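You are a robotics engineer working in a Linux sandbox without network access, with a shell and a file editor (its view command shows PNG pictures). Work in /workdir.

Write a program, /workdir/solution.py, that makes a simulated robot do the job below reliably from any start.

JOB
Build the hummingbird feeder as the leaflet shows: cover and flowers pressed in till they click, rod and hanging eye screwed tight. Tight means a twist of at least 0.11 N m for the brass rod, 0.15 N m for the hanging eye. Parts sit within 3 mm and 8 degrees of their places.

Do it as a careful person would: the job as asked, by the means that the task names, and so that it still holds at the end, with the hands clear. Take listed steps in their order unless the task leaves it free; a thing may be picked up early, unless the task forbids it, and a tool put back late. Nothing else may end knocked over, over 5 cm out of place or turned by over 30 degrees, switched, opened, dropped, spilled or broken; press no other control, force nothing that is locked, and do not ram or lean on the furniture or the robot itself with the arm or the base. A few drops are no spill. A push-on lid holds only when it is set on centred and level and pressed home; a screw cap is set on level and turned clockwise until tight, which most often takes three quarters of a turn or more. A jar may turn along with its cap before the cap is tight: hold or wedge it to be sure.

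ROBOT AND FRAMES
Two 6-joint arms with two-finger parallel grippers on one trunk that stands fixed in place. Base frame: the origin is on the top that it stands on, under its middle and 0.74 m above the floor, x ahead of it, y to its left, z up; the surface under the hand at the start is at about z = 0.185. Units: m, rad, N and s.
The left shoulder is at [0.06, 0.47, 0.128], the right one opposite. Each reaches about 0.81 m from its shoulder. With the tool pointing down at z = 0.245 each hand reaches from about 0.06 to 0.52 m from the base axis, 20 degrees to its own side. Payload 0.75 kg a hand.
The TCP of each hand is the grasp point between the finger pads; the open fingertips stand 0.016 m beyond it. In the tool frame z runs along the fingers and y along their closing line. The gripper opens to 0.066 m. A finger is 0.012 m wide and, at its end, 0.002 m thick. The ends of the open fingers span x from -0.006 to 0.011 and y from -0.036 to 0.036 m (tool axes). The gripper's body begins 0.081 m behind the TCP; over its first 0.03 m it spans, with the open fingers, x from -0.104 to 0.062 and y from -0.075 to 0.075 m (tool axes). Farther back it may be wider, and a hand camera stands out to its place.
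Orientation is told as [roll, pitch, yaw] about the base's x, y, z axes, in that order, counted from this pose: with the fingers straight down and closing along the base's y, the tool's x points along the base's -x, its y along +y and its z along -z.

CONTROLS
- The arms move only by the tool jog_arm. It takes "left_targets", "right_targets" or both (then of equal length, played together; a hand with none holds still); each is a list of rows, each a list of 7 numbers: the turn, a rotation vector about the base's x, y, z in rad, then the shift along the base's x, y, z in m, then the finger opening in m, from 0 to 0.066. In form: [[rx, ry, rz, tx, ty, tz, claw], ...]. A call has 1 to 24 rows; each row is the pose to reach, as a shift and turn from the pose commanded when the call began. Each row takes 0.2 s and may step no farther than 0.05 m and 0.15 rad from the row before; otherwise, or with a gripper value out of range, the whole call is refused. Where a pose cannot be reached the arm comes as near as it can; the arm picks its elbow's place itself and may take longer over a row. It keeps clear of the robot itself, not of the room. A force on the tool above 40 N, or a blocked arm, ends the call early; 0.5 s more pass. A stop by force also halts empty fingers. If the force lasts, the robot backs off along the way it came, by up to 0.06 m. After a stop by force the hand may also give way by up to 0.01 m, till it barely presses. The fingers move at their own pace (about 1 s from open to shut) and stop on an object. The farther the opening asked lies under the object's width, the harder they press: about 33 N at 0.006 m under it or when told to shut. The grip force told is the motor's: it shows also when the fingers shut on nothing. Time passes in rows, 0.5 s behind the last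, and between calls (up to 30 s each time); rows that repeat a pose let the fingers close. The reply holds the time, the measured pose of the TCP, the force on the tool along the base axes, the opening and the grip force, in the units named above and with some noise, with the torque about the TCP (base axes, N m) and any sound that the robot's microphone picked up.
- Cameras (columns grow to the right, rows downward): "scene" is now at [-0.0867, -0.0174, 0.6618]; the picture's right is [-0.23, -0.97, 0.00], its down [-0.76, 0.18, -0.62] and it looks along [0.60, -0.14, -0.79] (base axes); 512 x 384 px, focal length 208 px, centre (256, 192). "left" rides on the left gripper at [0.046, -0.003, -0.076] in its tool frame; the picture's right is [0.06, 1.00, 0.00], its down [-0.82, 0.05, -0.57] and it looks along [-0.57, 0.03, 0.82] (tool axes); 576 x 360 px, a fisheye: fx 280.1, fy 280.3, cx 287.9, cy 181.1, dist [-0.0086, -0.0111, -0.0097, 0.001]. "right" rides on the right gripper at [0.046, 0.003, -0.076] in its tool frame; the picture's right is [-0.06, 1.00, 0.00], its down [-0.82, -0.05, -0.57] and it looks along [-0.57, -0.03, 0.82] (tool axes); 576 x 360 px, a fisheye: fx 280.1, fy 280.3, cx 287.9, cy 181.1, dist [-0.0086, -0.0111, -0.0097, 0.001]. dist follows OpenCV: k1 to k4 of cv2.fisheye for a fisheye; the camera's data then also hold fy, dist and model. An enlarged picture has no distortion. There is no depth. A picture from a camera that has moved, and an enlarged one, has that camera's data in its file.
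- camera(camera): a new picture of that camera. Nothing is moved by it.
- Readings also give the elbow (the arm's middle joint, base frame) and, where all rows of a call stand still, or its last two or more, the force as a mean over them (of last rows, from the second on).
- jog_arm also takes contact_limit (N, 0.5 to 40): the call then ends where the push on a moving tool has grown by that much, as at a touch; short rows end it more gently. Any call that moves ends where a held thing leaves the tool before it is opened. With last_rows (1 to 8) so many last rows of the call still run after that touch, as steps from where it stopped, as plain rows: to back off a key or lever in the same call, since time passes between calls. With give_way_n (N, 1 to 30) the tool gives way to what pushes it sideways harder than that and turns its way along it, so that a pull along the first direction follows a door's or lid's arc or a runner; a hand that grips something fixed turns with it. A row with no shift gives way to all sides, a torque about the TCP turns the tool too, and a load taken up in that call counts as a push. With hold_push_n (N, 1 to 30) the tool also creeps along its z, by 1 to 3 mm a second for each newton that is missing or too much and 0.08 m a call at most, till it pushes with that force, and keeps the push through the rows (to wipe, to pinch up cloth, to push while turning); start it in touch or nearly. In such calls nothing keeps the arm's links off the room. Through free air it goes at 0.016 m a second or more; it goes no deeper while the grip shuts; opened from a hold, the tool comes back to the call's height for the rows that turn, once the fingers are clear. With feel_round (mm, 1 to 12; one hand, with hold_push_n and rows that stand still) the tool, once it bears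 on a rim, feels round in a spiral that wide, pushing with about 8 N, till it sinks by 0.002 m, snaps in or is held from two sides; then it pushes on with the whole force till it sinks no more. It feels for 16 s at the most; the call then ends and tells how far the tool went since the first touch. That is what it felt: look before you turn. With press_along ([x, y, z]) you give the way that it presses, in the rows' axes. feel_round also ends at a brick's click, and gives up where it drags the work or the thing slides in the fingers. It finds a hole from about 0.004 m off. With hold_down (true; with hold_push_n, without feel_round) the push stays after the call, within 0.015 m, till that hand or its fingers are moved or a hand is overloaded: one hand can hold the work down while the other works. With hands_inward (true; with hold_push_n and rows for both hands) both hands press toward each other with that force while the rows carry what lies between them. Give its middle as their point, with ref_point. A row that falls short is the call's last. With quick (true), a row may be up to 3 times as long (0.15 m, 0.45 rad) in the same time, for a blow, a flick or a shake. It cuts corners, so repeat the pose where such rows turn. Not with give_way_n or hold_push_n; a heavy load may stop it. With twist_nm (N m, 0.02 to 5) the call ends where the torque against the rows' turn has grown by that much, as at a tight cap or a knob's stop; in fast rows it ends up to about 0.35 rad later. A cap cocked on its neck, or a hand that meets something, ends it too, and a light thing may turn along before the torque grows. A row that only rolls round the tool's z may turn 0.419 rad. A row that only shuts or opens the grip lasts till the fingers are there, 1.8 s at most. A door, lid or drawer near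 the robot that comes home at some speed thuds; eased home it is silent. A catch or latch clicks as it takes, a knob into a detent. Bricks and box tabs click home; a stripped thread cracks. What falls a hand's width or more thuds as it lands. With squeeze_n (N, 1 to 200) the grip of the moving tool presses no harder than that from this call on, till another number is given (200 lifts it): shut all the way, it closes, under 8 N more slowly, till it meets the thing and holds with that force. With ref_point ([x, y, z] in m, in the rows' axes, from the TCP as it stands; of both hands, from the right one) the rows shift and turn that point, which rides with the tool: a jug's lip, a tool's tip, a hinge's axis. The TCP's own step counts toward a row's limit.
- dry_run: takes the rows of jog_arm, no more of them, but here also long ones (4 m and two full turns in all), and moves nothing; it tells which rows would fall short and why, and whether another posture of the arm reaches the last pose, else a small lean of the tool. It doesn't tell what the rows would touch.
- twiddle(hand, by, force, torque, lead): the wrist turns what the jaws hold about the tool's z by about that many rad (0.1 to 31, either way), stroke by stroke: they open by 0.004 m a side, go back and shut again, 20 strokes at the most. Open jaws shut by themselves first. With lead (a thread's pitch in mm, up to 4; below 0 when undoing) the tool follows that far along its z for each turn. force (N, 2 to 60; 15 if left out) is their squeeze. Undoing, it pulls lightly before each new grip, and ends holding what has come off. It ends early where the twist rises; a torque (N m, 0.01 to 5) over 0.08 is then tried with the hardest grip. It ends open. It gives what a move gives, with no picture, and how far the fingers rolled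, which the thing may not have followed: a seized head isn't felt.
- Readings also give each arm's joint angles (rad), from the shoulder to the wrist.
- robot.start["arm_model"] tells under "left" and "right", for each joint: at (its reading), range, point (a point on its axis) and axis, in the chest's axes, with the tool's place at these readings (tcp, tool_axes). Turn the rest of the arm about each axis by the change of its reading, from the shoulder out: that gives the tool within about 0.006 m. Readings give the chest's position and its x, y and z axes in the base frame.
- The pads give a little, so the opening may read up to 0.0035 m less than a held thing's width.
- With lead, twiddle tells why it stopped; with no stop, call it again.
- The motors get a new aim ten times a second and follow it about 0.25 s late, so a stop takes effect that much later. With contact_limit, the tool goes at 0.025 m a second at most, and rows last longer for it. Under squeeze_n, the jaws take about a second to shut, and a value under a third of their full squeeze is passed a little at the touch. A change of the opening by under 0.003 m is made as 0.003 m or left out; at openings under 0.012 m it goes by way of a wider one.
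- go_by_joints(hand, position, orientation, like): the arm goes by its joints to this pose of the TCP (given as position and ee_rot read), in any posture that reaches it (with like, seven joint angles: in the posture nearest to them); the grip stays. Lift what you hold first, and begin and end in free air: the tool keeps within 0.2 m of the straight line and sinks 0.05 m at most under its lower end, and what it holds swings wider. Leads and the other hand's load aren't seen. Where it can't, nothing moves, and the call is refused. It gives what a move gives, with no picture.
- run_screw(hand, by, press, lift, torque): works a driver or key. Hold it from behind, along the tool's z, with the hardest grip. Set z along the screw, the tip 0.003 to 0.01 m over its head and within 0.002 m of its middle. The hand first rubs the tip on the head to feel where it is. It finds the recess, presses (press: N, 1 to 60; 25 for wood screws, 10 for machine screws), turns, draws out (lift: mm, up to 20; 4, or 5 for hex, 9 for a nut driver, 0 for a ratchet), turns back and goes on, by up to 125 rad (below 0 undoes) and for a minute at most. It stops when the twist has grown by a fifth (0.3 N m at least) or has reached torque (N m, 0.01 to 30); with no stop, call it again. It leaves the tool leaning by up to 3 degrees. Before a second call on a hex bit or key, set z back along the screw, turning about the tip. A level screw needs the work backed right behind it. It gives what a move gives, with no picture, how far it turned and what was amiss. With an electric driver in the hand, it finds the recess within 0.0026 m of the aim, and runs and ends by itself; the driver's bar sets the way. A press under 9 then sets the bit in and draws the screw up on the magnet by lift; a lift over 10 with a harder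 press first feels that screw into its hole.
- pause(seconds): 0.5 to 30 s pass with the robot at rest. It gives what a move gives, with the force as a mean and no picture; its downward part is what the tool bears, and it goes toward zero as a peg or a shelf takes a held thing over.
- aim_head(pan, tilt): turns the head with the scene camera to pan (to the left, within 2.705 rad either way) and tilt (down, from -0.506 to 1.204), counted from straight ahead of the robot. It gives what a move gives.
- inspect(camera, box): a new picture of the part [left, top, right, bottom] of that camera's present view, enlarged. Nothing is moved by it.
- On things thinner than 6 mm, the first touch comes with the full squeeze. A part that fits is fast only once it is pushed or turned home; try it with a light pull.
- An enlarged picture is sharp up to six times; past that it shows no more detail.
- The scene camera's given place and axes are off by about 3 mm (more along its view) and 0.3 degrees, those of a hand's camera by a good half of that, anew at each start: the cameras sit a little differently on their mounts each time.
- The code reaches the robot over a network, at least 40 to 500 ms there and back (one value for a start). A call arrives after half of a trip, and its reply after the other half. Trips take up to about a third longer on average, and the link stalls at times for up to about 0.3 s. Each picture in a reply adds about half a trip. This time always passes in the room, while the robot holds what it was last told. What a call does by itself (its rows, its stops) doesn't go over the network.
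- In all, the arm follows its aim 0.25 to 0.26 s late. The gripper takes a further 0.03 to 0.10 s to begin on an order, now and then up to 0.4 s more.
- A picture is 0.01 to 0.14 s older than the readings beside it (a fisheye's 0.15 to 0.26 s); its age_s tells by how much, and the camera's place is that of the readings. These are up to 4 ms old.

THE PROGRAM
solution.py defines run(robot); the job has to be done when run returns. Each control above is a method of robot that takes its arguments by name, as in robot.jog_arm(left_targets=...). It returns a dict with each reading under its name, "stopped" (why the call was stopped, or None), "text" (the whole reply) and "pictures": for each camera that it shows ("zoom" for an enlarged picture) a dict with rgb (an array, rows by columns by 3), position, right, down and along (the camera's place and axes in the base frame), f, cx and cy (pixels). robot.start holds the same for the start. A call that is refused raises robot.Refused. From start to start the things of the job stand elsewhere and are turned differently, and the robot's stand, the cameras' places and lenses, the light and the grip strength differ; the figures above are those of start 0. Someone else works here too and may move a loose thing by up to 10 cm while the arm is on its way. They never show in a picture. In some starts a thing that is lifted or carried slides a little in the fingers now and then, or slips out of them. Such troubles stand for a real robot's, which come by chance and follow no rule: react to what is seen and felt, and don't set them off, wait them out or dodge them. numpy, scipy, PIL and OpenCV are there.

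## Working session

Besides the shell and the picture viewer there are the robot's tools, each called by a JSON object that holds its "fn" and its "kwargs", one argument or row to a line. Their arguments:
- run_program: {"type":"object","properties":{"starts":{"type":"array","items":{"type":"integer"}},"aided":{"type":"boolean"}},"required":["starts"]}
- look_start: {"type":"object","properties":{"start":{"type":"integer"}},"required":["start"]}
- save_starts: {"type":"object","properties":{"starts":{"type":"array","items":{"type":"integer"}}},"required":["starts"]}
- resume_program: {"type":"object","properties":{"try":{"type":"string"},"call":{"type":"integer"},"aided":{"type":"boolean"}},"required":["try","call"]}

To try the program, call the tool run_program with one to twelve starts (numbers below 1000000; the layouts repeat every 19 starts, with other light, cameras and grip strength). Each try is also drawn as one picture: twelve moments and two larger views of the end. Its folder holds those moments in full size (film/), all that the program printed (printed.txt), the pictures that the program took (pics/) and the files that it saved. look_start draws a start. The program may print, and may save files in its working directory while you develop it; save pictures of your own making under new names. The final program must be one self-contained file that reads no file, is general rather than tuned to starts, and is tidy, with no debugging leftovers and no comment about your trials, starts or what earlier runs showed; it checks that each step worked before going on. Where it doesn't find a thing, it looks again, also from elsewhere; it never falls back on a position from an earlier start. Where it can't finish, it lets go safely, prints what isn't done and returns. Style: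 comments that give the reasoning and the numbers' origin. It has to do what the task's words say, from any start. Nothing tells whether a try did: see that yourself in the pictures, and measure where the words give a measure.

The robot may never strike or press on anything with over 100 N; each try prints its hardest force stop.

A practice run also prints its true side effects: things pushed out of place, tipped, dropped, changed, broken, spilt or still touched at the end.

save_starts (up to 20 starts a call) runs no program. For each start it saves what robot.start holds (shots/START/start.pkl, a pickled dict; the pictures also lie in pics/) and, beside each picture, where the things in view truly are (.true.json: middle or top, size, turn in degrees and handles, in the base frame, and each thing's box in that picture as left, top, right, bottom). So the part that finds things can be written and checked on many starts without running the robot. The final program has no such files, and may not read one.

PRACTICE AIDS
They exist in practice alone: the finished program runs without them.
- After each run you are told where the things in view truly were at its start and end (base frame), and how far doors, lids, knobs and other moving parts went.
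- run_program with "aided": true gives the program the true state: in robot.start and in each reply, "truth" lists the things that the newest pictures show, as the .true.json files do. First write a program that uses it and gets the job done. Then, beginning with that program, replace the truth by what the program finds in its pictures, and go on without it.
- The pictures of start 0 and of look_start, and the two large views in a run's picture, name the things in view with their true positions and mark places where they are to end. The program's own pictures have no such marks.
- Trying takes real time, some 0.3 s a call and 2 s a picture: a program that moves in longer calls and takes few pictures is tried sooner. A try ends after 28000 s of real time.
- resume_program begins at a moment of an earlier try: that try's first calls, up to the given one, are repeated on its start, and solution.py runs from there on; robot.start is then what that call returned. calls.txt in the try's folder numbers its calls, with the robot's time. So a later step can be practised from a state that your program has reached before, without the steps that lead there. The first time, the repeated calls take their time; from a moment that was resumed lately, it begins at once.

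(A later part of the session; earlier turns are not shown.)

```bash
cd /workdir && ls -la && cat build.py && cat src/a_core.py
```

```text
total 92
drwxr-xr-x  8 agent agent  4096 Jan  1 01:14 .
drwxr-xr-x 22 root  root   4096 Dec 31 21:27 ..
-rw-r--r--  1 agent agent   180 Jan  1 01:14 build.py
-rw-r--r--  1 agent agent  1875 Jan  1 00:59 d1.py
-rw-r--r--  1 agent agent  2474 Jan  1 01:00 d2.py
-rw-r--r--  1 agent agent  1274 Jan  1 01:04 d3.py
-rw-r--r--  1 agent agent   701 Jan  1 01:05 d4.py
-rw-r--r--  1 agent agent  2412 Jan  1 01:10 d5.py
-rw-r--r--  1 agent agent  7845 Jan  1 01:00 fit0.py
-rw-r--r--  1 agent agent  1040 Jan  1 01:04 kin0.py
-rw-r--r--  1 agent agent  1750 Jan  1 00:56 lib0.py
drwxr-xr-x  2 agent agent  4096 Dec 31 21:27 pics
drwxr-xr-x 12 agent agent  4096 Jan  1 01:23 runs
drwxr-xr-x 19 agent agent  4096 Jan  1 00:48 shots
-rw-r--r--  1 agent agent 13609 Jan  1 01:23 solution.py
drwxr-xr-x  2 agent agent  4096 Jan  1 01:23 src
drwxr-xr-x  3 agent agent  4096 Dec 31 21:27 start0
drwxr-xr-x  2 agent agent  4096 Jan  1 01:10 tmp
import sys,glob
parts=sorted(glob.glob('src/[a-h]_*.py'))+['src/'+a+'.py' for a in sys.argv[1:]]
open('solution.py','w').write(''.join(open(p).read() for p in parts))
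print(parts)
import itertools

import cv2
import numpy as np
from scipy.spatial import ConvexHull
from scipy.spatial.transform import Rotation

# ----------------------------------------------------------------------------------------------
# Poses: 4 x 4 matrices in the base frame. Lengths are millimetres; only the calls use metres.
# ----------------------------------------------------------------------------------------------

UP = np.array([0.0, 0.0, 1.0])
FINGERS_DOWN = np.diag([-1.0, 1.0, -1.0])
DEG = np.pi / 180


class Trouble(Exception):
    """A step did not work as it should."""


def norm(v):
    return float(np.linalg.norm(v))


def unit(v):
    return v / (np.linalg.norm(v, axis=-1, keepdims=True) + 1e-12)


def turn(vector):
    return Rotation.from_rotvec(vector).as_matrix()


def turn_between(a, b):
    """The least rotation vector that takes the unit vector a to b."""
    return unit(np.cross(a, b)) * np.arccos(np.clip(a @ b, -1, 1))


def pose(place=(0, 0, 0), axes=np.eye(3)):
    result = np.eye(4)
    result[:3, :3], result[:3, 3] = axes, place
    return result


def inverse(a):
    return pose(-a[:3, :3].T @ a[:3, 3], a[:3, :3].T)


def carry(a, points):
    return np.asarray(points, float) @ a[:3, :3].T + a[:3, 3]


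def shifted(a, by):
    return pose(a[:3, 3] + by, a[:3, :3])


def turned(a, vector, about):
    return pose(about + turn(vector) @ (a[:3, 3] - about), turn(vector) @ a[:3, :3])


def difference(a, b):
    """The shift and the rotation vector that lead from pose a to pose b."""
    return b[:3, 3] - a[:3, 3], Rotation.from_matrix(b[:3, :3] @ a[:3, :3].T).as_rotvec()


def between(a, b, share):
    shift, vector = difference(a, b)
    return pose(a[:3, 3] + share * shift, turn(share * vector) @ a[:3, :3])


def lean_of(a):
    """The angle between a part's axis and the vertical."""
    return float(np.arccos(np.clip(a[2, 2], -1, 1)))


def upright(a):
    """The same place and heading, with the axis set vertical."""
    return turned(a, turn_between(a[:3, 2], UP), a[:3, 3])


def tool_axes(heading, tilt):
    """The tool with its fingers tilted from straight down toward the heading, camera behind."""
    return Rotation.from_euler("ZY", [heading, -tilt]).as_matrix() @ FINGERS_DOWN


def camera_pose(data):
    return pose(1000 * np.asarray(data["position"], float),
                Rotation.from_matrix(np.array([data["right"], data["down"], data["along"]]).T).as_matrix())
```

```bash
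cd /workdir && cat src/c_arm.py && cat src/t_noise.py && cat src/t_servo.py
```

```text
# ----------------------------------------------------------------------------------------------
# The arms. Joints here: waist, upper arm's elevation, elbow's bend, forearm roll, wrist pitch,
# wrist roll.
# ----------------------------------------------------------------------------------------------

OPEN = 66.0
WRIST_TO_TOOL = np.array([[0.0, 0, 1], [0, 1, 0], [-1, 0, 0]])
# Friction lets a joint rest this far (rad) to either side of its command: half the gap between
# where it stops coming from above and from below. Refined while the arm moves.
SLACK = np.array([3.0, 20.0, 8.0, 2.5, 4.5, 3.5]) * 1e-3
# The ranges of arm_model in these joints. The elbow stays bent and the wrist unstraightened,
# as the arm loses a freedom there.
LOWEST = np.array([-3.0, 0.17, 0.2, -2.9, 0.15, -3.0])
HIGHEST = np.array([3.0, 3.1, 2.85, 2.9, 2.17, 3.0])
# Kept free in plans, for the joints' offsets (up to 6 degrees) and for later corrections.
SPARE = np.array([0.1, 0.08, 0.28, 0.2, 0.12, 0.15])


class Arm:
    """One arm. Poses given to it and told by it are true ones, as far as it is calibrated."""

    def __init__(self, robot, side):
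        self.robot, self.side = robot, side
        start = robot.start
        model = start["arm_model"][side]
        points = 1000 * np.array(model["point"] + [model["tcp"]])
        self.shoulder = points[1] + 1000 * np.array(start["chest position"])
        self.links = [norm(points[b] - points[a]) for a, b in ((1, 3), (3, 5), (5, 7))]
        self.offset = np.zeros(6)
        self.slack = SLACK.copy()
        self.lead = np.zeros(6)
        self.way = np.zeros(6)
        self.opening = OPEN
        self.take(start)
        self.mount = inverse(self.forward(self.joints)) @ camera_pose(start["pictures"][side])
        # The joints' zeros may each be some degrees off, but in such a way that the TCP is
        # only some millimetres off.
        rates = self.rates(np.array([0.0, 1.1, 1.3, 0.0, 1.3, 0.0]))[:3]
        self.certainty = np.diag(1 / (np.array([1.5, 1.5, 2, 3, 3, 3]) * DEG) ** 2) + rates.T @ rates / 4.0 ** 2

    def forward(self, joints):
        waist, upper, bend = joints[:3]
        angles = np.array([upper, upper - bend])
        out, up = self.links[:2] @ np.cos(angles), self.links[:2] @ np.sin(angles)
        axes = (Rotation.from_euler("ZY", [waist, bend - upper])
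                * Rotation.from_euler("XYX", joints[3:])).as_matrix() @ WRIST_TO_TOOL
        return pose(self.shoulder + [out * np.cos(waist), out * np.sin(waist), up] + self.links[2] * axes[:, 2], axes)

    def backward(self, tool):
        first, second, hand = self.links
        wrist = tool[:3, 3] - hand * tool[:3, 2] - self.shoulder
        waist = np.arctan2(wrist[1], wrist[0])
        bend = np.arccos(np.clip((wrist @ wrist - first ** 2 - second ** 2) / (2 * first * second), -1, 1))
        upper = (np.arctan2(wrist[2], norm(wrist[:2]))
                 + np.arctan2(second * np.sin(bend), first + second * np.cos(bend)))
        m = Rotation.from_euler("ZY", [waist, bend - upper]).as_matrix().T @ tool[:3, :3] @ WRIST_TO_TOOL.T
        return np.array([waist, upper, bend, np.arctan2(m[1, 0], -m[2, 0]),
                         np.arccos(np.clip(m[0, 0], -1, 1)), np.arctan2(m[0, 1], m[0, 2])])

    def rates(self, joints):
        """The tool's shift and turn for each radian of each joint."""
        here = self.forward(joints)
        return np.array([np.concatenate(difference(here, self.forward(joints + step)))
                         for step in 1e-6 * np.eye(6)]).T * 1e6

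    def reaches(self, tool, spare=1.0):
        joints = self.backward(tool) - self.offset
        return bool(np.all(joints > LOWEST + spare * SPARE) and np.all(joints < HIGHEST - spare * SPARE))

    def heading_to(self, place):
        return np.arctan2(place[1] - self.shoulder[1], place[0] - self.shoulder[0])

    def distance_to(self, place):
        return norm(place[:2] - self.shoulder[:2])

    @property
    def tool(self):
        return self.forward(self.joints + self.offset)

    def take(self, reply):
        """Takes over the readings of a reply."""
        axes = Rotation.from_euler("xyz", reply[self.side + "_ee_rot"]).as_matrix() @ FINGERS_DOWN
        self.joints = self.backward(pose(1000 * np.array(reply[self.side + "_position"]), axes))
        self.width = 1000 * reply[self.side + "_gripper_width"]
        self.force = np.array(reply[self.side + "_contact_force"])
        self.torque = np.array(reply[self.side + "_ft_torque"])
        self.reply = reply
        return reply

    def calibrate(self, picture, sight, height=None):
        """Learns the joints' offsets from a level part: it seems to lean as the camera does."""
        rates = self.rates(picture.joints + self.offset)
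        rows, errors = list(rates[3:5]), list(turn_between(sight.pose[:3, 2], UP)[:2])
        noise = np.zeros((3, 3))
        noise[:2, :2] = 9 * sight.spread[3:5, 3:5] + np.eye(2) * (0.2 * DEG) ** 2
        noise[2, 2] = 9 * sight.spread[2, 2] + 2.0 ** 2
        if height is not None:
            lever = sight.pose[:3, 3] - picture.tool[:3, 3]
            rows.append(rates[2] + np.cross(rates[3:].T, lever)[:, 2])
            errors.append(height - sight.pose[2, 3])
        rows, errors = np.array(rows), np.array(errors)
        noise = noise[:len(rows), :len(rows)]
        # The offsets drift a little with posture and load, so old sights fade.
        spread = np.linalg.inv(self.certainty) + np.eye(6) * (0.02 * DEG) ** 2
        if errors @ np.linalg.solve(rows @ spread @ rows.T + noise, errors) > 25:
            return
        self.certainty = np.linalg.inv(spread) + rows.T @ np.linalg.solve(noise, rows)
        self.offset = self.offset + np.linalg.solve(self.certainty, rows.T @ np.linalg.solve(noise, errors))

    def send(self, commands, rest=0, **options):
        """Plays joint commands, as rows that count from the last command."""
        last = self.forward(self.joints + self.lead)
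        path = [last]
        for joints in commands:
            a, b = path[-1], self.forward(joints)
            shift, vector = difference(a, b)
            count = int(max(norm(shift) / 45, norm(vector) / 0.14)) + 1
            path += [between(a, b, (i + 1) / count) for i in range(count)]
        path = path[1:] + path[-1:] * rest
        for first in range(0, len(path), 24):
            rows = []
            for target in path[first:first + 24]:
                shift, vector = difference(last, target)
                rows.append([float(v) for v in (*vector, *shift / 1000, self.opening / 1000)])
            self.take(self.robot.jog_arm(**{self.side + "_targets": rows}, **options))
            last = target
            if self.reply["stopped"]:
                break
        return self.reply

    def follow(self, route, rest=1):
        """Runs through joint readings. Each joint's command leads it by its slack, which is
        crossed at once where the joint turns round, so that all joints set off together."""
        commands, joints, lead, way = [], self.joints, self.lead, self.way
        reversed_ = np.zeros(6, bool)
        for goal in route:
            step = goal - joints
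            new_way = np.where(abs(step) > 2e-4, np.sign(step), 0)
            reversed_ = np.where(new_way == 0, reversed_, new_way != way)
            way = np.where(new_way == 0, way, new_way)
            lead = np.where(new_way == 0, lead, new_way * self.slack)
            commands.append(goal + lead)
            joints = goal
        before = self.joints
        self.send(commands, rest)
        asked, short = joints - before, joints - self.joints
        moving = abs(asked) > 2e-4
        stuck = moving & (abs(self.joints - before) < 0.3 * abs(asked)) & (abs(asked) < 0.02)
        # A joint that fell short after turning round has more slack than reckoned.
        learn = reversed_ & ~stuck & (len(route) < 4)
        self.slack = np.clip(self.slack + learn * 0.2 * way * short, 0.5 * SLACK, 1.6 * SLACK)
        self.lead = np.where(moving, way * self.slack * np.where(stuck, 0.75, 1.0), lead + short)
        self.lead, self.way = np.clip(self.lead, -self.slack, self.slack), way
        if self.reply["stopped"]:
            self.lead = np.zeros(6)
            raise Trouble(f"the {self.side} arm was stopped: {self.reply['stopped']}")

    def move(self, *goals, speed=120.0, rest=1):
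        """Takes the tool through the goals on straight lines, at the speed in mm a second."""
        route, here = [], self.tool
        for goal in goals:
            shift, vector = difference(here, goal)
            count = int(max(norm(shift) / (0.2 * speed), norm(vector) / 0.12)) + 1
            route += [self.backward(between(here, goal, (i + 1) / count)) - self.offset for i in range(count)]
            here = goal
        self.follow(route, rest)

    def settle(self, goal, within=0.4, height_within=1.0, tries=8):
        """Corrects by the readings till the TCP is at the goal. The wrist has the least slack,
        so it makes the small corrections; 100 mm a radian weighs its lean against the place."""
        weights = np.array([1, 1, within / height_within, 40, 40, 40])
        for _ in range(tries):
            shift, vector = difference(self.tool, goal)
            if norm(shift[:2]) < within and abs(shift[2]) < height_within and norm(vector) < 0.8 * DEG:
                return True
            error = weights * np.concatenate([shift, vector])
            rates = weights[:, None] * self.rates(self.joints + self.offset)
            best = None
            for free in itertools.product((True, False), repeat=4):
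                free = np.array([*free[:3], True, free[3], True])
                step = np.zeros(6)
                step[free] = np.linalg.lstsq(rates[:, free], error, rcond=None)[0]
                # Turning a joint round lands it less exactly, by about a sixth of its slack.
                risk = np.linalg.norm(rates, axis=0) * self.slack / 6 * (step * self.way < 0)
                cost = norm(error - rates @ step) ** 2 + risk @ risk
                if best is None or cost < best[0]:
                    best = cost, step
            self.follow([self.joints + best[1]])
        return False

    def set_fingers(self, opening, **options):
        self.opening = float(np.clip(opening, 0, OPEN))
        before = self.joints
        self.send([self.joints + self.lead], 2, **options)
        self.lead = np.clip(self.lead + before - self.joints, -self.slack, self.slack)

import pickle
def run(robot):
    np.set_printoptions(linewidth=250,suppress=True,precision=1)
    A=Arm(robot,'right');P=np.array([420,-270,180.]);G=pose(P,tool_axes(A.heading_to(P),0.1))
    A.move(G);cmd=A.joints+A.lead;LOG=[]
    def step(dq,rest=1):
        nonlocal cmd
        A.lead=cmd-A.joints;cmd=cmd+dq;A.send([cmd],rest);LOG.append((cmd.copy(),A.joints.copy(),A.reply));return A.joints.copy()
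    for j in (0,4,2,1):
        q0=step(np.eye(6)[j]*0.05,3)
        Q=np.array([step(np.zeros(6)) for i in range(8)]+[step(np.eye(6)[j]*0.0005) for i in range(30)])
        print('joint',j);print(((Q-q0)*1e3).T)
    pickle.dump(LOG,open('log.pkl','wb'))
def run(robot):
    rng=np.random.default_rng(0)
    for side,P,th in (('right',[420,-270,180],0),('left',[500,30,120],0.5),('left',[400,250,100],0.1)):
        A=Arm(robot,side) if P[0]!=400 else A
        P=np.array(P,float);G=pose(P,tool_axes(A.heading_to(P),th));M=turn([0,0,A.heading_to(P)])
        A.move(G);print(side,'first',(difference(G,A.tool)[0]@M).round(1))
        f=A.follow;log=[]
        def ff(*a,**k):
            f(*a,**k);log.append((difference(G,A.tool)[0]@M).round(1).tolist())
        A.follow=ff
        for i in range(14):
            log.clear()
            G=shifted(G,rng.normal(size=3)*[1,1,1]*(1 if i%2 else 4))
            ok=A.settle(G);print(ok,len(log),log,np.degrees(norm(difference(G,A.tool)[1])).round(2))
        log.clear()
        for d in (-5,-5,-5,-5,20,-20):
            G=shifted(G,[0,0,d]);A.move(G,speed=25)
        print('descend',log,A.slack*1e3)
        A.follow=f
        for w in (30,0,66):
            t=A.reply['t'];A.set_fingers(w);print(w,A.width,A.reply['t']-t)
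```

```bash
cd /workdir && cat fit0.py && cat lib0.py
```

```text
import numpy as np, cv2, pickle
from scipy.spatial.transform import Rotation as Rot
from lib0 import *
def rv(v): return Rot.from_rotvec(v).as_matrix()
def circle(r,z,n=60,c=(0,0)):
    a=np.arange(n)*2*np.pi/n+0.01
    return np.c_[c[0]+r*np.cos(a),c[1]+r*np.sin(a),np.full(n,z)],np.c_[-np.sin(a),np.cos(a),0*a]
def limb(r,z0,z1,E,n=8,c=(0,0),r1=None):
    e=E[:2]-c;b=np.arctan2(e[1],e[0]);h=np.arccos(min(r/np.hypot(*e),1))
    t=(np.arange(n)+.5)/n; z=z0+(z1-z0)*t; rr=r+((r1 or r)-r)*t
    P=np.vstack([np.c_[c[0]+rr*np.cos(b+s*h),c[1]+rr*np.sin(b+s*h),z] for s in(1,-1)])
    return P,np.tile([0,0,1.],(2*n,1))
def wire(C,T,a,E):
    N=np.cross(T,C-E);N/=np.linalg.norm(N,axis=1)[:,None]
    return np.vstack([C+a*N,C-a*N]),np.vstack([T,T])
def hidden(P,E,solids,m=0.3):
    D=E-P;L=np.linalg.norm(D,axis=1);D=D/L[:,None];out=np.zeros(len(P),bool)
    for s in solids:
        ri,ro,z0,z1=s[:4];c=s[4] if len(s)>4 else (0,0)
        p=P[:,:2]-c;d=D[:,:2];a=(d*d).sum(1)+1e-12;b=(p*d).sum(1)/a;q=(p*p).sum(1)/a
        dz=np.where(abs(D[:,2])<1e-9,1e-9,D[:,2]);ta=(z0+m-P[:,2])/dz;tb=(z1-m-P[:,2])/dz
        ho=b*b-q+(ro-m)**2/a;so=np.sqrt(np.maximum(ho,0))
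        lo=np.maximum(np.maximum(np.minimum(ta,tb),-b-so),0);hi=np.minimum(np.minimum(np.maximum(ta,tb),-b+so),L)
        hit=(ho>0)&(hi>lo)
        if ri>0:
            hi2=b*b-q+(ri+m)**2/a;si=np.sqrt(np.maximum(hi2,0))
            hit&=~((hi2>0)&(lo>-b-si)&(hi<-b+si))
        out|=hit
    return out
def m_cover(d,E):
    e=[circle(d['R'],0,90),circle(d['R'],d['h'],90),circle(d['rb'],d['hb'],30),circle(d['rh'],d['hb'],20),circle(d['rb'],d['h'],30),limb(d['rb'],d['h'],d['hb'],E,5),limb(d['R'],0,d['h'],E,3)]
    s=[(0,d['R'],0,d['h']),(d['rh'],d['rb'],d['h']-1,d['hb'])]
    for k in range(3):
        c=d['rp']*np.array([np.cos(k*2.0944-1.5708),np.sin(k*2.0944-1.5708)])
        e+=[circle(d['rr'],d['hr'],16,c),circle(d['ri'],d['hr'],14,c)]
    return e,s
def m_ring(d,E):
    C,T=circle(d['R'],d['zw'],80)
    return [wire(C,T,d['a'],E),circle(d['ri'],d['h'],80),circle(d['ro'],d['h'],80),circle(d['ri'],0,80),circle(d['ro'],0,80)],[(d['ri'],d['ro'],0,d['h']),(d['R']-2,d['R']+2,d['zw']-2,d['zw']+2)]
def m_basin(d,E):
    return [circle(d['ro'],d['h'],80),circle(d['ri'],d['h'],80),circle(d['R'],d['f0'],80),circle(d['R'],d['f1'],80),limb(d['rp'],5,d['hp']-2,E),limb(d['rs'],d['hp'],d['hs']-1,E,4),circle(d['rs']-.7,d['hs'],10),circle(d['rs'],d['hp'],10),limb(d['ro'],10,d['h']-2,E)],[(0,d['R'],d['f0'],d['f1']),(0,d['rs'],d['hp'],d['hs']-.7)]
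def m_moat(d,E):
    return [circle(d['R'],0,50),circle(d['R'],d['h'],50),circle(d['ri'],d['h'],50),circle(d['rt'],d['ht'],24),circle(d['rh'],d['ht'],16),limb(d['R'],0,d['h'],E),limb(d['rt'],5,d['ht'],E)],[(d['ri'],d['R'],0,d['h']),(0,d['R'],0,3),(d['rh'],d['rt'],0,d['ht'])]
def m_rod(d,E):
    return [circle(d['R']-.3,0,30),limb(d['R']-.2,0,d['hn']-1,E),circle(d['rn'],d['hn'],30),limb(d['r1'],d['hn'],d['c0'],E,16),circle(d['rc'],d['c0'],30),circle(d['rc'],d['c1'],30),limb(d['r2'],d['c1'],d['t0'],E,12),circle(d['r2'],d['t0'],12),circle(d['rt'],d['H'],12),circle(d['r1'],d['hn'],12),circle(d['r2'],d['c1'],12)],[(0,d['R']-.3,0,d['hn']-1),(0,d['r1'],0,d['c0']),(0,d['rc'],d['c0'],d['c1']),(0,d['r2'],0,d['H']-1)]
def m_eye(d,E):
    a=np.arange(40)*2*np.pi/40
    C=np.c_[d['Rr']*np.cos(a),0*a,d['zr']+d['Rr']*np.sin(a)];T=np.c_[-np.sin(a),0*a,np.cos(a)]
    return [circle(d['R']-.3,0,30),limb(d['R']-.2,0,d['hn']-1,E),circle(d['rn'],d['hn'],30),wire(C,T,d['a'],E)],[(0,d['R']-.3,0,d['hn']-1)]
def m_flower(d,E):
    e=[circle(d['rh'],d['zh'],10)];s=[(0,9,d['z0'],d['zh']-1)]
    for k in range(6):
        c=d['rc']*np.array([np.cos(k*np.pi/3+d['ph']),np.sin(k*np.pi/3+d['ph'])])
        for z in(d['z0'],d['z1']):
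            P,T=circle(d['rp'],z,24,c);P2=P-[*c,0];a=np.arange(9)*.27-1.08+k*np.pi/3+d['ph']
            e.append((np.c_[c[0]+d['rp']*np.cos(a),c[1]+d['rp']*np.sin(a),0*a+z],np.c_[-np.sin(a),np.cos(a),0*a]))
        e.append(limb(d['rp'],d['z0'],d['z1'],E,4,c))
        s.append((0,d['rp']+.25,d['z0'],d['z1']+.3,c))
    e+=[limb(d['rs'],1.5,d['zs'],E,6),circle(d['rs']-1,0,12)]
    s.append((0,d['rs'],1,d['z0']+1))
    return e,s
def model_px(model,d,c,pos,yaw,corr):
    """pos mm base frame; corr: camera correction (rotvec about the camera, shift mm)"""
    cc=dict(c);Rc=rv(corr[:3])@cam_R(c);cc['right'],cc['down'],cc['along']=Rc.T;cc['position']=np.array(c['position'])*1000+corr[3:6]
    Ry=rv([0,0,yaw]);E=Ry.T@(cc['position']-pos)
    e,s=model(d,E);P=np.vstack([x[0] for x in e]);T=np.vstack([x[1] for x in e])
    U=proj(cc,P@Ry.T+pos);V=proj(cc,(P+T*.05)@Ry.T+pos)-U;V/=np.linalg.norm(V,axis=1)[:,None]+1e-12
    return U,np.c_[-V[:,1],V[:,0]],P,E,s
def prep(c):
    return cv2.GaussianBlur(c['rgb'].astype(np.float32),(0,0),0.8)
def search(im,U,N,L):
    s=np.arange(-L,L+.01,.5);g=0
    for o in(-1.5,0,1.5):
        X=U[:,None]+N[:,None]*s[None,:,None]+np.c_[-N[:,1],N[:,0]][:,None]*o-0.5
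        g=g+cv2.remap(im,X[...,0].astype('f'),X[...,1].astype('f'),cv2.INTER_LINEAR,borderMode=cv2.BORDER_REPLICATE)/3
    G=np.linalg.norm(g[:,2:]-g[:,:-2],axis=2);s=s[1:-1]
    pk=(G[:,1:-1]>=G[:,2:])&(G[:,1:-1]>G[:,:-2])&(G[:,1:-1]>2.5)
    sc=np.where(pk,np.minimum(G[:,1:-1],15)**.5*np.exp(-2*(s[1:-1]/L)**2),0);i=sc.argmax(1)+1;r=np.arange(len(U))
    a,b,c=G[r,i-1],G[r,i],G[r,i+1]
    return s[i]+.25*(a-c)/np.minimum(a-2*b+c,-1e-6),sc.max(1)>0
def coarse(c,U,N,rad):
    k=3;im=cv2.GaussianBlur(cv2.resize(c['rgb'],None,fx=1/k,fy=1/k,interpolation=cv2.INTER_AREA).astype('f'),(0,0),.8)
    gx=cv2.Sobel(im,-1,1,0)/8;gy=cv2.Sobel(im,-1,0,1)/8;r=int(rad/k)
    gx,gy=[np.pad(g,((2*r,2*r),(2*r,2*r),(0,0))) for g in(gx,gy)];S=np.zeros((2*r+1,2*r+1))
    for u,n in zip((U/k).astype(int)+2*r,N):
        if min(u)<r or u[0]+r>=gx.shape[1] or u[1]+r>=gx.shape[0]: continue
        sl=np.s_[u[1]-r:u[1]+r+1,u[0]-r:u[0]+r+1]
        a=np.linalg.norm(gx[sl]*n[0]+gy[sl]*n[1],axis=2);b=np.linalg.norm(-gx[sl]*n[1]+gy[sl]*n[0],axis=2)
        S+=np.maximum(a-b,0)/(a+b+5)
    y,x=np.unravel_index(S.argmax(),S.shape);return np.array([x-r,y-r])*k
def bundle(views,dims,free,sched=(14,10,7,5,4,3,3,2,2),verbose=True):
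    """views: dict(c=picture, objs=[(model,name,pos,yaw)], corr)"""
    for v in views: v['im']=prep(v['c'])
    def unpack(x):
        D={k:dict(v) for k,v in dims.items()}
        for (n,k),val in zip(free,x): D[n][k]=val
        return D
    x=np.r_[[dims[n][k] for n,k in free],np.concatenate([v['corr'] for v in views])];x0=x.copy();nf=len(free)
    step=np.r_[np.full(nf,.01),np.tile([1e-4]*3+[.01]*3,len(views))];sig=np.r_[np.full(nf,1.),np.tile([.05]*3+[8]*3,len(views))]
    def pts(x,i):
        D=unpack(x);v=views[i];return [model_px(m,D[n],v['c'],p,y,x[nf+6*i:nf+6*i+6]) for m,n,p,y in v['objs']]
    for L in sched:
        H=np.diag(1/sig**2);g=(x0-x)/sig**2
        for i,v in enumerate(views):
            o=pts(x,i);U=np.vstack([a[0] for a in o]);N=np.vstack([a[1] for a in o]);vis=~np.concatenate([hidden(a[2],a[3],a[4]) for a in o])
            h,w=v['im'].shape[:2];vis&=(U[:,0]>3)&(U[:,1]>3)&(U[:,0]<w-3)&(U[:,1]<h-3)
            r,ok=search(v['im'],U,N,L+1);ok&=vis;W=ok/(1+(r/(L*.3))**2)**2/(L*.3)**2
            idx=list(range(nf))+list(range(nf+6*i,nf+6*i+6));J=np.zeros((len(U),len(x)))
            for j in idx:
                y=x.copy();y[j]+=step[j];J[:,j]=((np.vstack([a[0] for a in pts(y,i)])-U)*N).sum(1)/step[j]
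            H+=J.T@(J*W[:,None]);g+=J.T@(W*r);v.update(U=U,vis=vis,good=ok&(abs(r)<1))
        x=x+np.linalg.solve(H,g)
    for i,v in enumerate(views): v['corr']=x[nf+6*i:nf+6*i+6]
    return unpack(x)
def draw(v):
    im=v['c']['rgb'][...,::-1].copy()
    for u,a,b in zip(v['U'],v['vis'],v['good']):
        if a: cv2.circle(im,tuple(((u-.5)*16).astype(int)),20,(0,255,0) if b else (255,0,0),-1,cv2.LINE_AA,4)
    return im[::-1,::-1]
import numpy as np, cv2, pickle
from scipy.spatial.transform import Rotation as Rot
R0=np.diag([-1.,1,-1])
def rpy2R(r): return Rot.from_euler('xyz',r).as_matrix()@R0
def ori(psi,th): return Rot.from_euler('ZY',[psi,-th]).as_matrix()@R0
def cam_R(c): return np.array([c['right'],c['down'],c['along']],float).T
def proj(c,P):
    q=(np.atleast_2d(P)-np.array(c['position']))@cam_R(c)
    if c.get('model')=='fisheye':
        r=np.hypot(q[:,0],q[:,1]); t=np.arctan2(r,q[:,2]); k=c['dist']
        td=t*(1+k[0]*t**2+k[1]*t**4+k[2]*t**6+k[3]*t**8)
        return np.c_[c['f']*td*q[:,0]/r+c['cx'],c['fy']*td*q[:,1]/r+c['cy']]
    return np.c_[c['f']*q[:,0]/q[:,2]+c['cx'],c['f']*q[:,1]/q[:,2]+c['cy']]
class Arm:
    def __init__(s,robot,h):
        s.r=robot;s.h=h;st=robot.start
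        s.p=np.array(st[h+'_position']);s.R=rpy2R(st[h+'_ee_rot']);s.w=0.066
    def go(s,p,R=None,w=None,hold=0,quiet=False,**k):
        if w is not None:s.w=w
        if R is None: R=s.R
        while True:
            d=np.array(p)-s.p; rv=Rot.from_matrix(R@s.R.T).as_rotvec()
            n=max(1,int(np.ceil(max(np.linalg.norm(d)/0.03,np.linalg.norm(rv)/0.12))))
            m=min(n,24-hold)
            rows=[[*(rv*i/n),*(d*i/n),s.w] for i in range(1,m+1)]
            rows+=[rows[-1]]*hold
            o=s.r.jog_arm(**{s.h+'_targets':[[float(x) for x in r] for r in rows]},**k)
            s.p=s.p+d*m/n; s.R=Rot.from_rotvec(rv*m/n).as_matrix()@s.R
            e=Rot.from_matrix(rpy2R(o[s.h+'_ee_rot'])@s.R.T).as_rotvec()
            if not quiet: print(s.h,'cmd',s.p.round(4),'err',((o[s.h+'_position']-s.p)*1000).round(1),np.degrees(e).round(1),o[s.h+'_contact_force'],o['stopped'],[l for l in o['text'].split('\n') if 'reach' in l])
            if m==n: return o
```

```bash
cd /workdir && head -c 6000 runs/009_start13/printed.txt; python3 - <<'E'
import pickle
L=pickle.load(open('runs/009_start13/log.pkl','rb'))
print(L[5][2]['text'])
print({k:v for k,v in L[5][2].items() if k!='text'})
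E
```

```text
joint 0
[[ 0.1  0.7  0.8  0.4  0.4  0.6  0.6  0.9  0.9  0.9  1.1  1.4  1.6  2.4  2.6  2.5  2.6  2.6  2.7  4.4  4.6  5.   5.8  6.   6.2  6.4  8.4  8.5  8.7 10.2 10.3 10.7 11.1 11.2 11.4 11.8 12.8 13.2]
 [ 0.3  0.6  0.9  2.5  2.5  2.8  2.9  2.3  2.3  3.7  3.6  5.   5.   6.3  6.6  6.3  6.   6.1  6.4  7.   6.9  7.1  7.8  7.7  7.6  7.4  7.7  8.   9.2  9.1  9.4  9.6  9.6  9.9  9.6  9.8 10.2 10.4]
 [ 0.4  0.4  0.8  2.7  2.7  2.8  2.5  1.4  1.2  2.4  1.6  2.5  1.7  3.3  3.7  2.5  2.2  1.9  1.8  1.9  1.1  0.7 -0.1 -0.9 -1.7 -2.2 -1.2 -1.1  0.5  0.5  0.8  0.7  0.4  0.7  0.1 -0.   0.4  0.5]
 [-0.  -0.9 -0.9  0.2  0.2  0.2  0.2  0.1  0.1  0.2  0.1  0.1  0.1  0.2  0.2  0.5  0.7  0.7  0.7  0.7  0.7  0.6  0.6  0.6  0.6  0.6  0.4  0.4  0.4  0.3  0.2  0.2 -0.7 -0.7  0.5  0.5  0.4  0.4]
 [-0.1  0.2  0.1 -2.2 -2.2 -2.  -1.7 -1.1 -0.8 -2.7 -2.  -1.5 -0.8 -3.  -3.  -1.2 -2.1 -1.8 -1.2 -0.7 -0.   0.6  1.   1.7  2.4  2.8  2.   2.2 -0.3 -0.3 -0.4 -0.1  0.3  0.2  0.6  0.9 -1.1 -1.1]
 [ 0.1 -1.1 -1.  -1.6 -1.6 -1.5 -1.5 -1.2 -1.2 -1.2 -1.  -0.7 -0.4 -1.7 -1.5 -4.6 -6.5 -6.5 -6.4 -6.7 -6.5 -6.1 -5.3 -5.1 -5.9 -5.7 -3.7 -3.5 -3.4 -1.8 -1.7 -1.3 -2.7 -2.6 -4.7 -4.3 -3.2 -2.9]]
joint 4
[[ 0.   0.2  0.1  0.4  0.4  0.4  0.4  0.6  0.6  0.7  0.9  1.   1.1  1.1  1.5  1.5  1.6  1.6  2.   2.1  2.4  2.4  2.5  2.5  2.7  2.7  2.5  2.6  2.4  2.5  2.2  2.3  2.4  2.4  2.5  2.4  2.6  2.5]
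 [ 0.  -0.1 -0.3 -1.   0.4  0.4  0.5  0.3  0.4  0.6  0.9  1.2  1.5  1.4  1.5  0.4  0.6  1.   1.8  2.1  2.4  2.4  2.7  2.8  3.1  3.1  3.3  3.6  3.7  4.1  4.   4.3  4.5  5.   3.9  4.4  4.5  5. ]
 [-0.3 -1.1 -1.7 -2.3 -0.8 -1.  -1.3 -1.8 -2.1 -1.5 -1.1 -0.7 -0.4 -0.1  0.  -2.9 -2.2 -1.4 -0.3  0.   0.3  0.3  0.4  0.1  0.5  0.2  0.4  0.8  1.   1.8  2.   2.3  3.   3.6  2.2  3.   4.3  4.8]
 [-0.  -0.  -0.  -0.   0.   0.   0.  -0.  -0.  -0.  -0.  -0.  -0.  -0.  -0.1 -0.1 -0.1 -0.1 -2.1 -2.  -2.1 -2.1 -2.1 -2.1 -2.1 -2.1 -2.1 -2.1 -2.1 -3.2 -3.1 -3.2 -3.2 -3.2 -3.2 -3.2 -3.2 -3.2]
 [ 0.3  1.   1.4  1.3 -0.9 -0.5 -0.2  0.2  0.5  0.1 -0.  -0.1 -0.2 -0.5 -0.5  3.2  2.8  2.3  2.1  2.   6.1  6.1  6.3  6.6  6.5  6.9  6.8  6.7  6.7  7.3  7.   6.9  6.5  6.3  8.7  8.2  7.2  7.1]
 [ 0.   0.2  0.1  0.4  0.4  0.4  0.4  0.6  0.6  0.7  0.9  1.   1.1  1.1  1.5  1.6  1.7  1.6  1.4  0.5  0.9  0.9  1.   1.   1.2  1.2  0.9  1.1  0.9  1.2  0.8  1.   1.1  1.   1.2  1.1  1.2  1.2]]
joint 2
[[ 0.1  0.6  0.6  0.8  0.9  1.   0.9  1.2  1.1  1.1  0.8  0.7  0.7  0.7  1.2  1.1  0.9  0.9  0.9  1.   1.4  1.3  1.4  1.3  1.2  1.   1.1  1.   1.   0.4  0.1 -0.6 -0.4  0.5  0.7  0.4 -0.7 -1. ]
 [-0.   0.7 -0.3  0.6  0.8  0.8  1.2  1.6  0.7  1.5  2.1  1.1  1.8  2.2  2.5  2.9  2.4  2.3  2.7  2.9  2.7  3.2  3.7  4.2  4.6  4.8  3.7  4.1  4.5  4.6  5.1  4.2  4.5  4.9  5.1  5.3  5.3  5.2]
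 [ 0.6  1.8  1.3  3.1  3.8  4.4  5.2  6.5  5.7  8.1  9.4  8.6  9.8 10.7 11.7 12.5 13.  13.5 14.3 15.  15.1 15.7 17.4 18.  18.5 19.  17.7 18.6 19.4 19.5 20.6 20.1 20.7 21.3 21.9 22.4 22.3 22.1]
 [-0.  -1.  -1.1 -1.1 -1.1 -1.1 -1.1 -1.1 -1.1 -1.1 -1.1 -1.2 -1.1 -1.1 -1.1 -1.1 -1.1 -1.1 -1.1 -1.1 -3.2 -3.2 -3.2 -3.2 -3.2 -3.2 -3.2 -3.2 -3.2 -3.2 -3.2 -3.3 -3.2 -5.3 -5.3 -5.3 -3.4 -3.4]
 [ 0.3 -0.2  1.4  0.4  0.   0.3 -0.1 -0.9  1.   1.4  0.6  2.5  2.   1.5  0.7  0.3 -0.6 -1.2 -1.7 -2.1 -1.4 -1.5 -2.7 -2.9 -3.  -3.4 -1.1 -1.5 -2.  -2.  -2.5 -0.9 -1.3 -1.5 -1.9 -2.3  7.   7. ]
 [ 0.1  0.8  1.8  1.9  2.1  2.1  2.1  2.3  2.3  2.3  1.9  1.9  2.   1.9  2.4  2.3  2.1  2.1  2.   2.1  2.9  2.8  2.8  2.7  2.7  2.4  2.6  2.5  2.4  1.9  1.6  0.9  1.1  2.4  2.5  2.3  1.   0.6]]
joint 1
[[-0.  -0.2 -0.5 -0.5 -0.5  0.1  0.1 -1.2 -1.2 -1.2 -2.4 -1.8 -1.8 -1.8 -2.2 -2.2 -2.2 -2.1 -2.1 -2.1 -2.6 -2.6 -2.4 -1.9 -1.7 -1.7 -2.  -2.1 -2.1 -2.7 -2.6 -2.6 -2.3 -2.4 -2.4 -2.4 -3.1 -3. ]
 [ 0.7  0.9  1.8  1.8  1.9  1.1  2.5  2.7  2.8  2.8  3.7  5.   5.1  5.2  5.9  6.   7.4  6.9  7.   8.4  8.9  8.9  8.8  8.6  8.5  8.5 10.  10.5 10.5 11.  11.3 11.4 12.  12.4 12.5 12.6 13.2 13.5]
 [ 0.6  0.5  1.3  1.   0.7 -0.6  0.5  0.5  0.2 -0.1  1.   2.4  1.8  1.3  1.5  0.9  2.   0.7  0.2  1.3  0.8 -0.2 -1.  -1.2 -2.3 -3.  -2.  -1.4 -1.4 -1.1 -1.  -1.6 -1.5 -1.3 -1.8 -2.4 -2.1 -2. ]
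 [ 0.   0.   0.   0.   0.   0.   0.   2.1  2.1  2.1  2.1  1.1  1.1  1.1  1.1  1.1  1.1  1.1  1.1  1.1  1.1  1.1  1.1  1.1  1.1  1.1  2.3  2.2  2.2  3.3  3.3  3.3  3.2  3.3  3.3  3.3  3.3  3.3]
 [-0.9 -0.6 -1.5 -1.2 -0.8 -0.3 -2.  -1.7 -1.4 -1.1 -1.3 -3.3 -2.7 -2.  -1.5 -0.9 -2.6  0.2  0.9 -0.8  0.1  3.1  3.8  1.8  2.8  5.5 -3.  -3.1 -3.1 -2.9 -2.6 -2.  -1.4 -2.2 -1.6 -0.9 -0.7 -0.5]
 [ 1.   0.8  0.5  0.5  0.5  1.1  2.   0.4  0.4  0.4 -0.7 -0.1 -0.  -0.  -0.3 -0.3 -0.4 -0.3 -0.3 -0.3 -0.7 -0.7 -0.5 -0.   0.2  0.2 -0.4  0.5  0.5 -0.3 -0.1 -0.1  0.2  0.   0.   0.1 -0.6 -0.5]]
t: 8.5
left_position: [0.3307, 0.1268, 0.2164]
left_ee_rot: [0.01, 0.007, -0.002]
left_contact_force: [0.9, -1.0, 0.7]
left_mean force: [0.82, -0.74, 0.69]
left_ft_torque: [0.09, 0.15, 0.0]
left_gripper_width: 0.0659
left_grasp_force: 0.1
left_joint angles: [0.904, 0.279, 0.0, 1.239, 0.0, 1.637, 0.901]
left_elbow: [0.1472, 0.3601, 0.3998]
right_position: [0.4081, -0.2545, 0.1801]
right_ee_rot: [0.016, -0.094, 0.555]
right_contact_force: [9.9, 5.4, 1.9]
right_mean force: [9.79, 5.37, 1.38]
right_ft_torque: [-0.09, 0.23, 0.03]
right_gripper_width: 0.0659
right_grasp_force: 0.0
right_joint angles: [0.546, 0.115, 0.0, 1.59, 0.017, 1.344, -0.012]
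right_elbow: [0.14, -0.4211, 0.4189]
right joints allow a turn about the tool's z of: [2.967, -2.967]
chest position: [0.0, 0.0002, 0.128]
chest axes: [[1.0, 0.0, 0.0], [0.0, 1.0, 0.0], [0.0, 0.0, 1.0]]
head pan, tilt: [-0.003, 0.744]
{'stopped': None, 't': 8.5, 'left_position': [0.3307, 0.1268, 0.2164], 'left_ee_rot': [0.01, 0.007, -0.002], 'left_contact_force': [0.9, -1.0, 0.7], 'left_mean force': [0.82, -0.74, 0.69], 'left_ft_torque': [0.09, 0.15, 0.0], 'left_gripper_width': 0.0659, 'left_grasp_force': 0.1, 'left_joint angles': [0.904, 0.279, 0.0, 1.239, 0.0, 1.637, 0.901], 'left_elbow': [0.1472, 0.3601, 0.3998], 'right_position': [0.4081, -0.2545, 0.1801], 'right_ee_rot': [0.016, -0.094, 0.555], 'right_contact_force': [9.9, 5.4, 1.9], 'right_mean force': [9.79, 5.37, 1.38], 'right_ft_torque': [-0.09, 0.23, 0.03], 'right_gripper_width': 0.0659, 'right_grasp_force': 0.0, 'right_joint angles': [0.546, 0.115, 0.0, 1.59, 0.017, 1.344, -0.012], 'right_elbow': [0.14, -0.4211, 0.4189], "right joints allow a turn about the tool's z of": [2.967, -2.967], 'chest position': [0.0, 0.0002, 0.128], 'chest axes': [[1.0, 0.0, 0.0], [0.0, 1.0, 0.0], [0.0, 0.0, 1.0]], 'head pan, tilt': [-0.003, 0.744], 'pictures': {}}
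```

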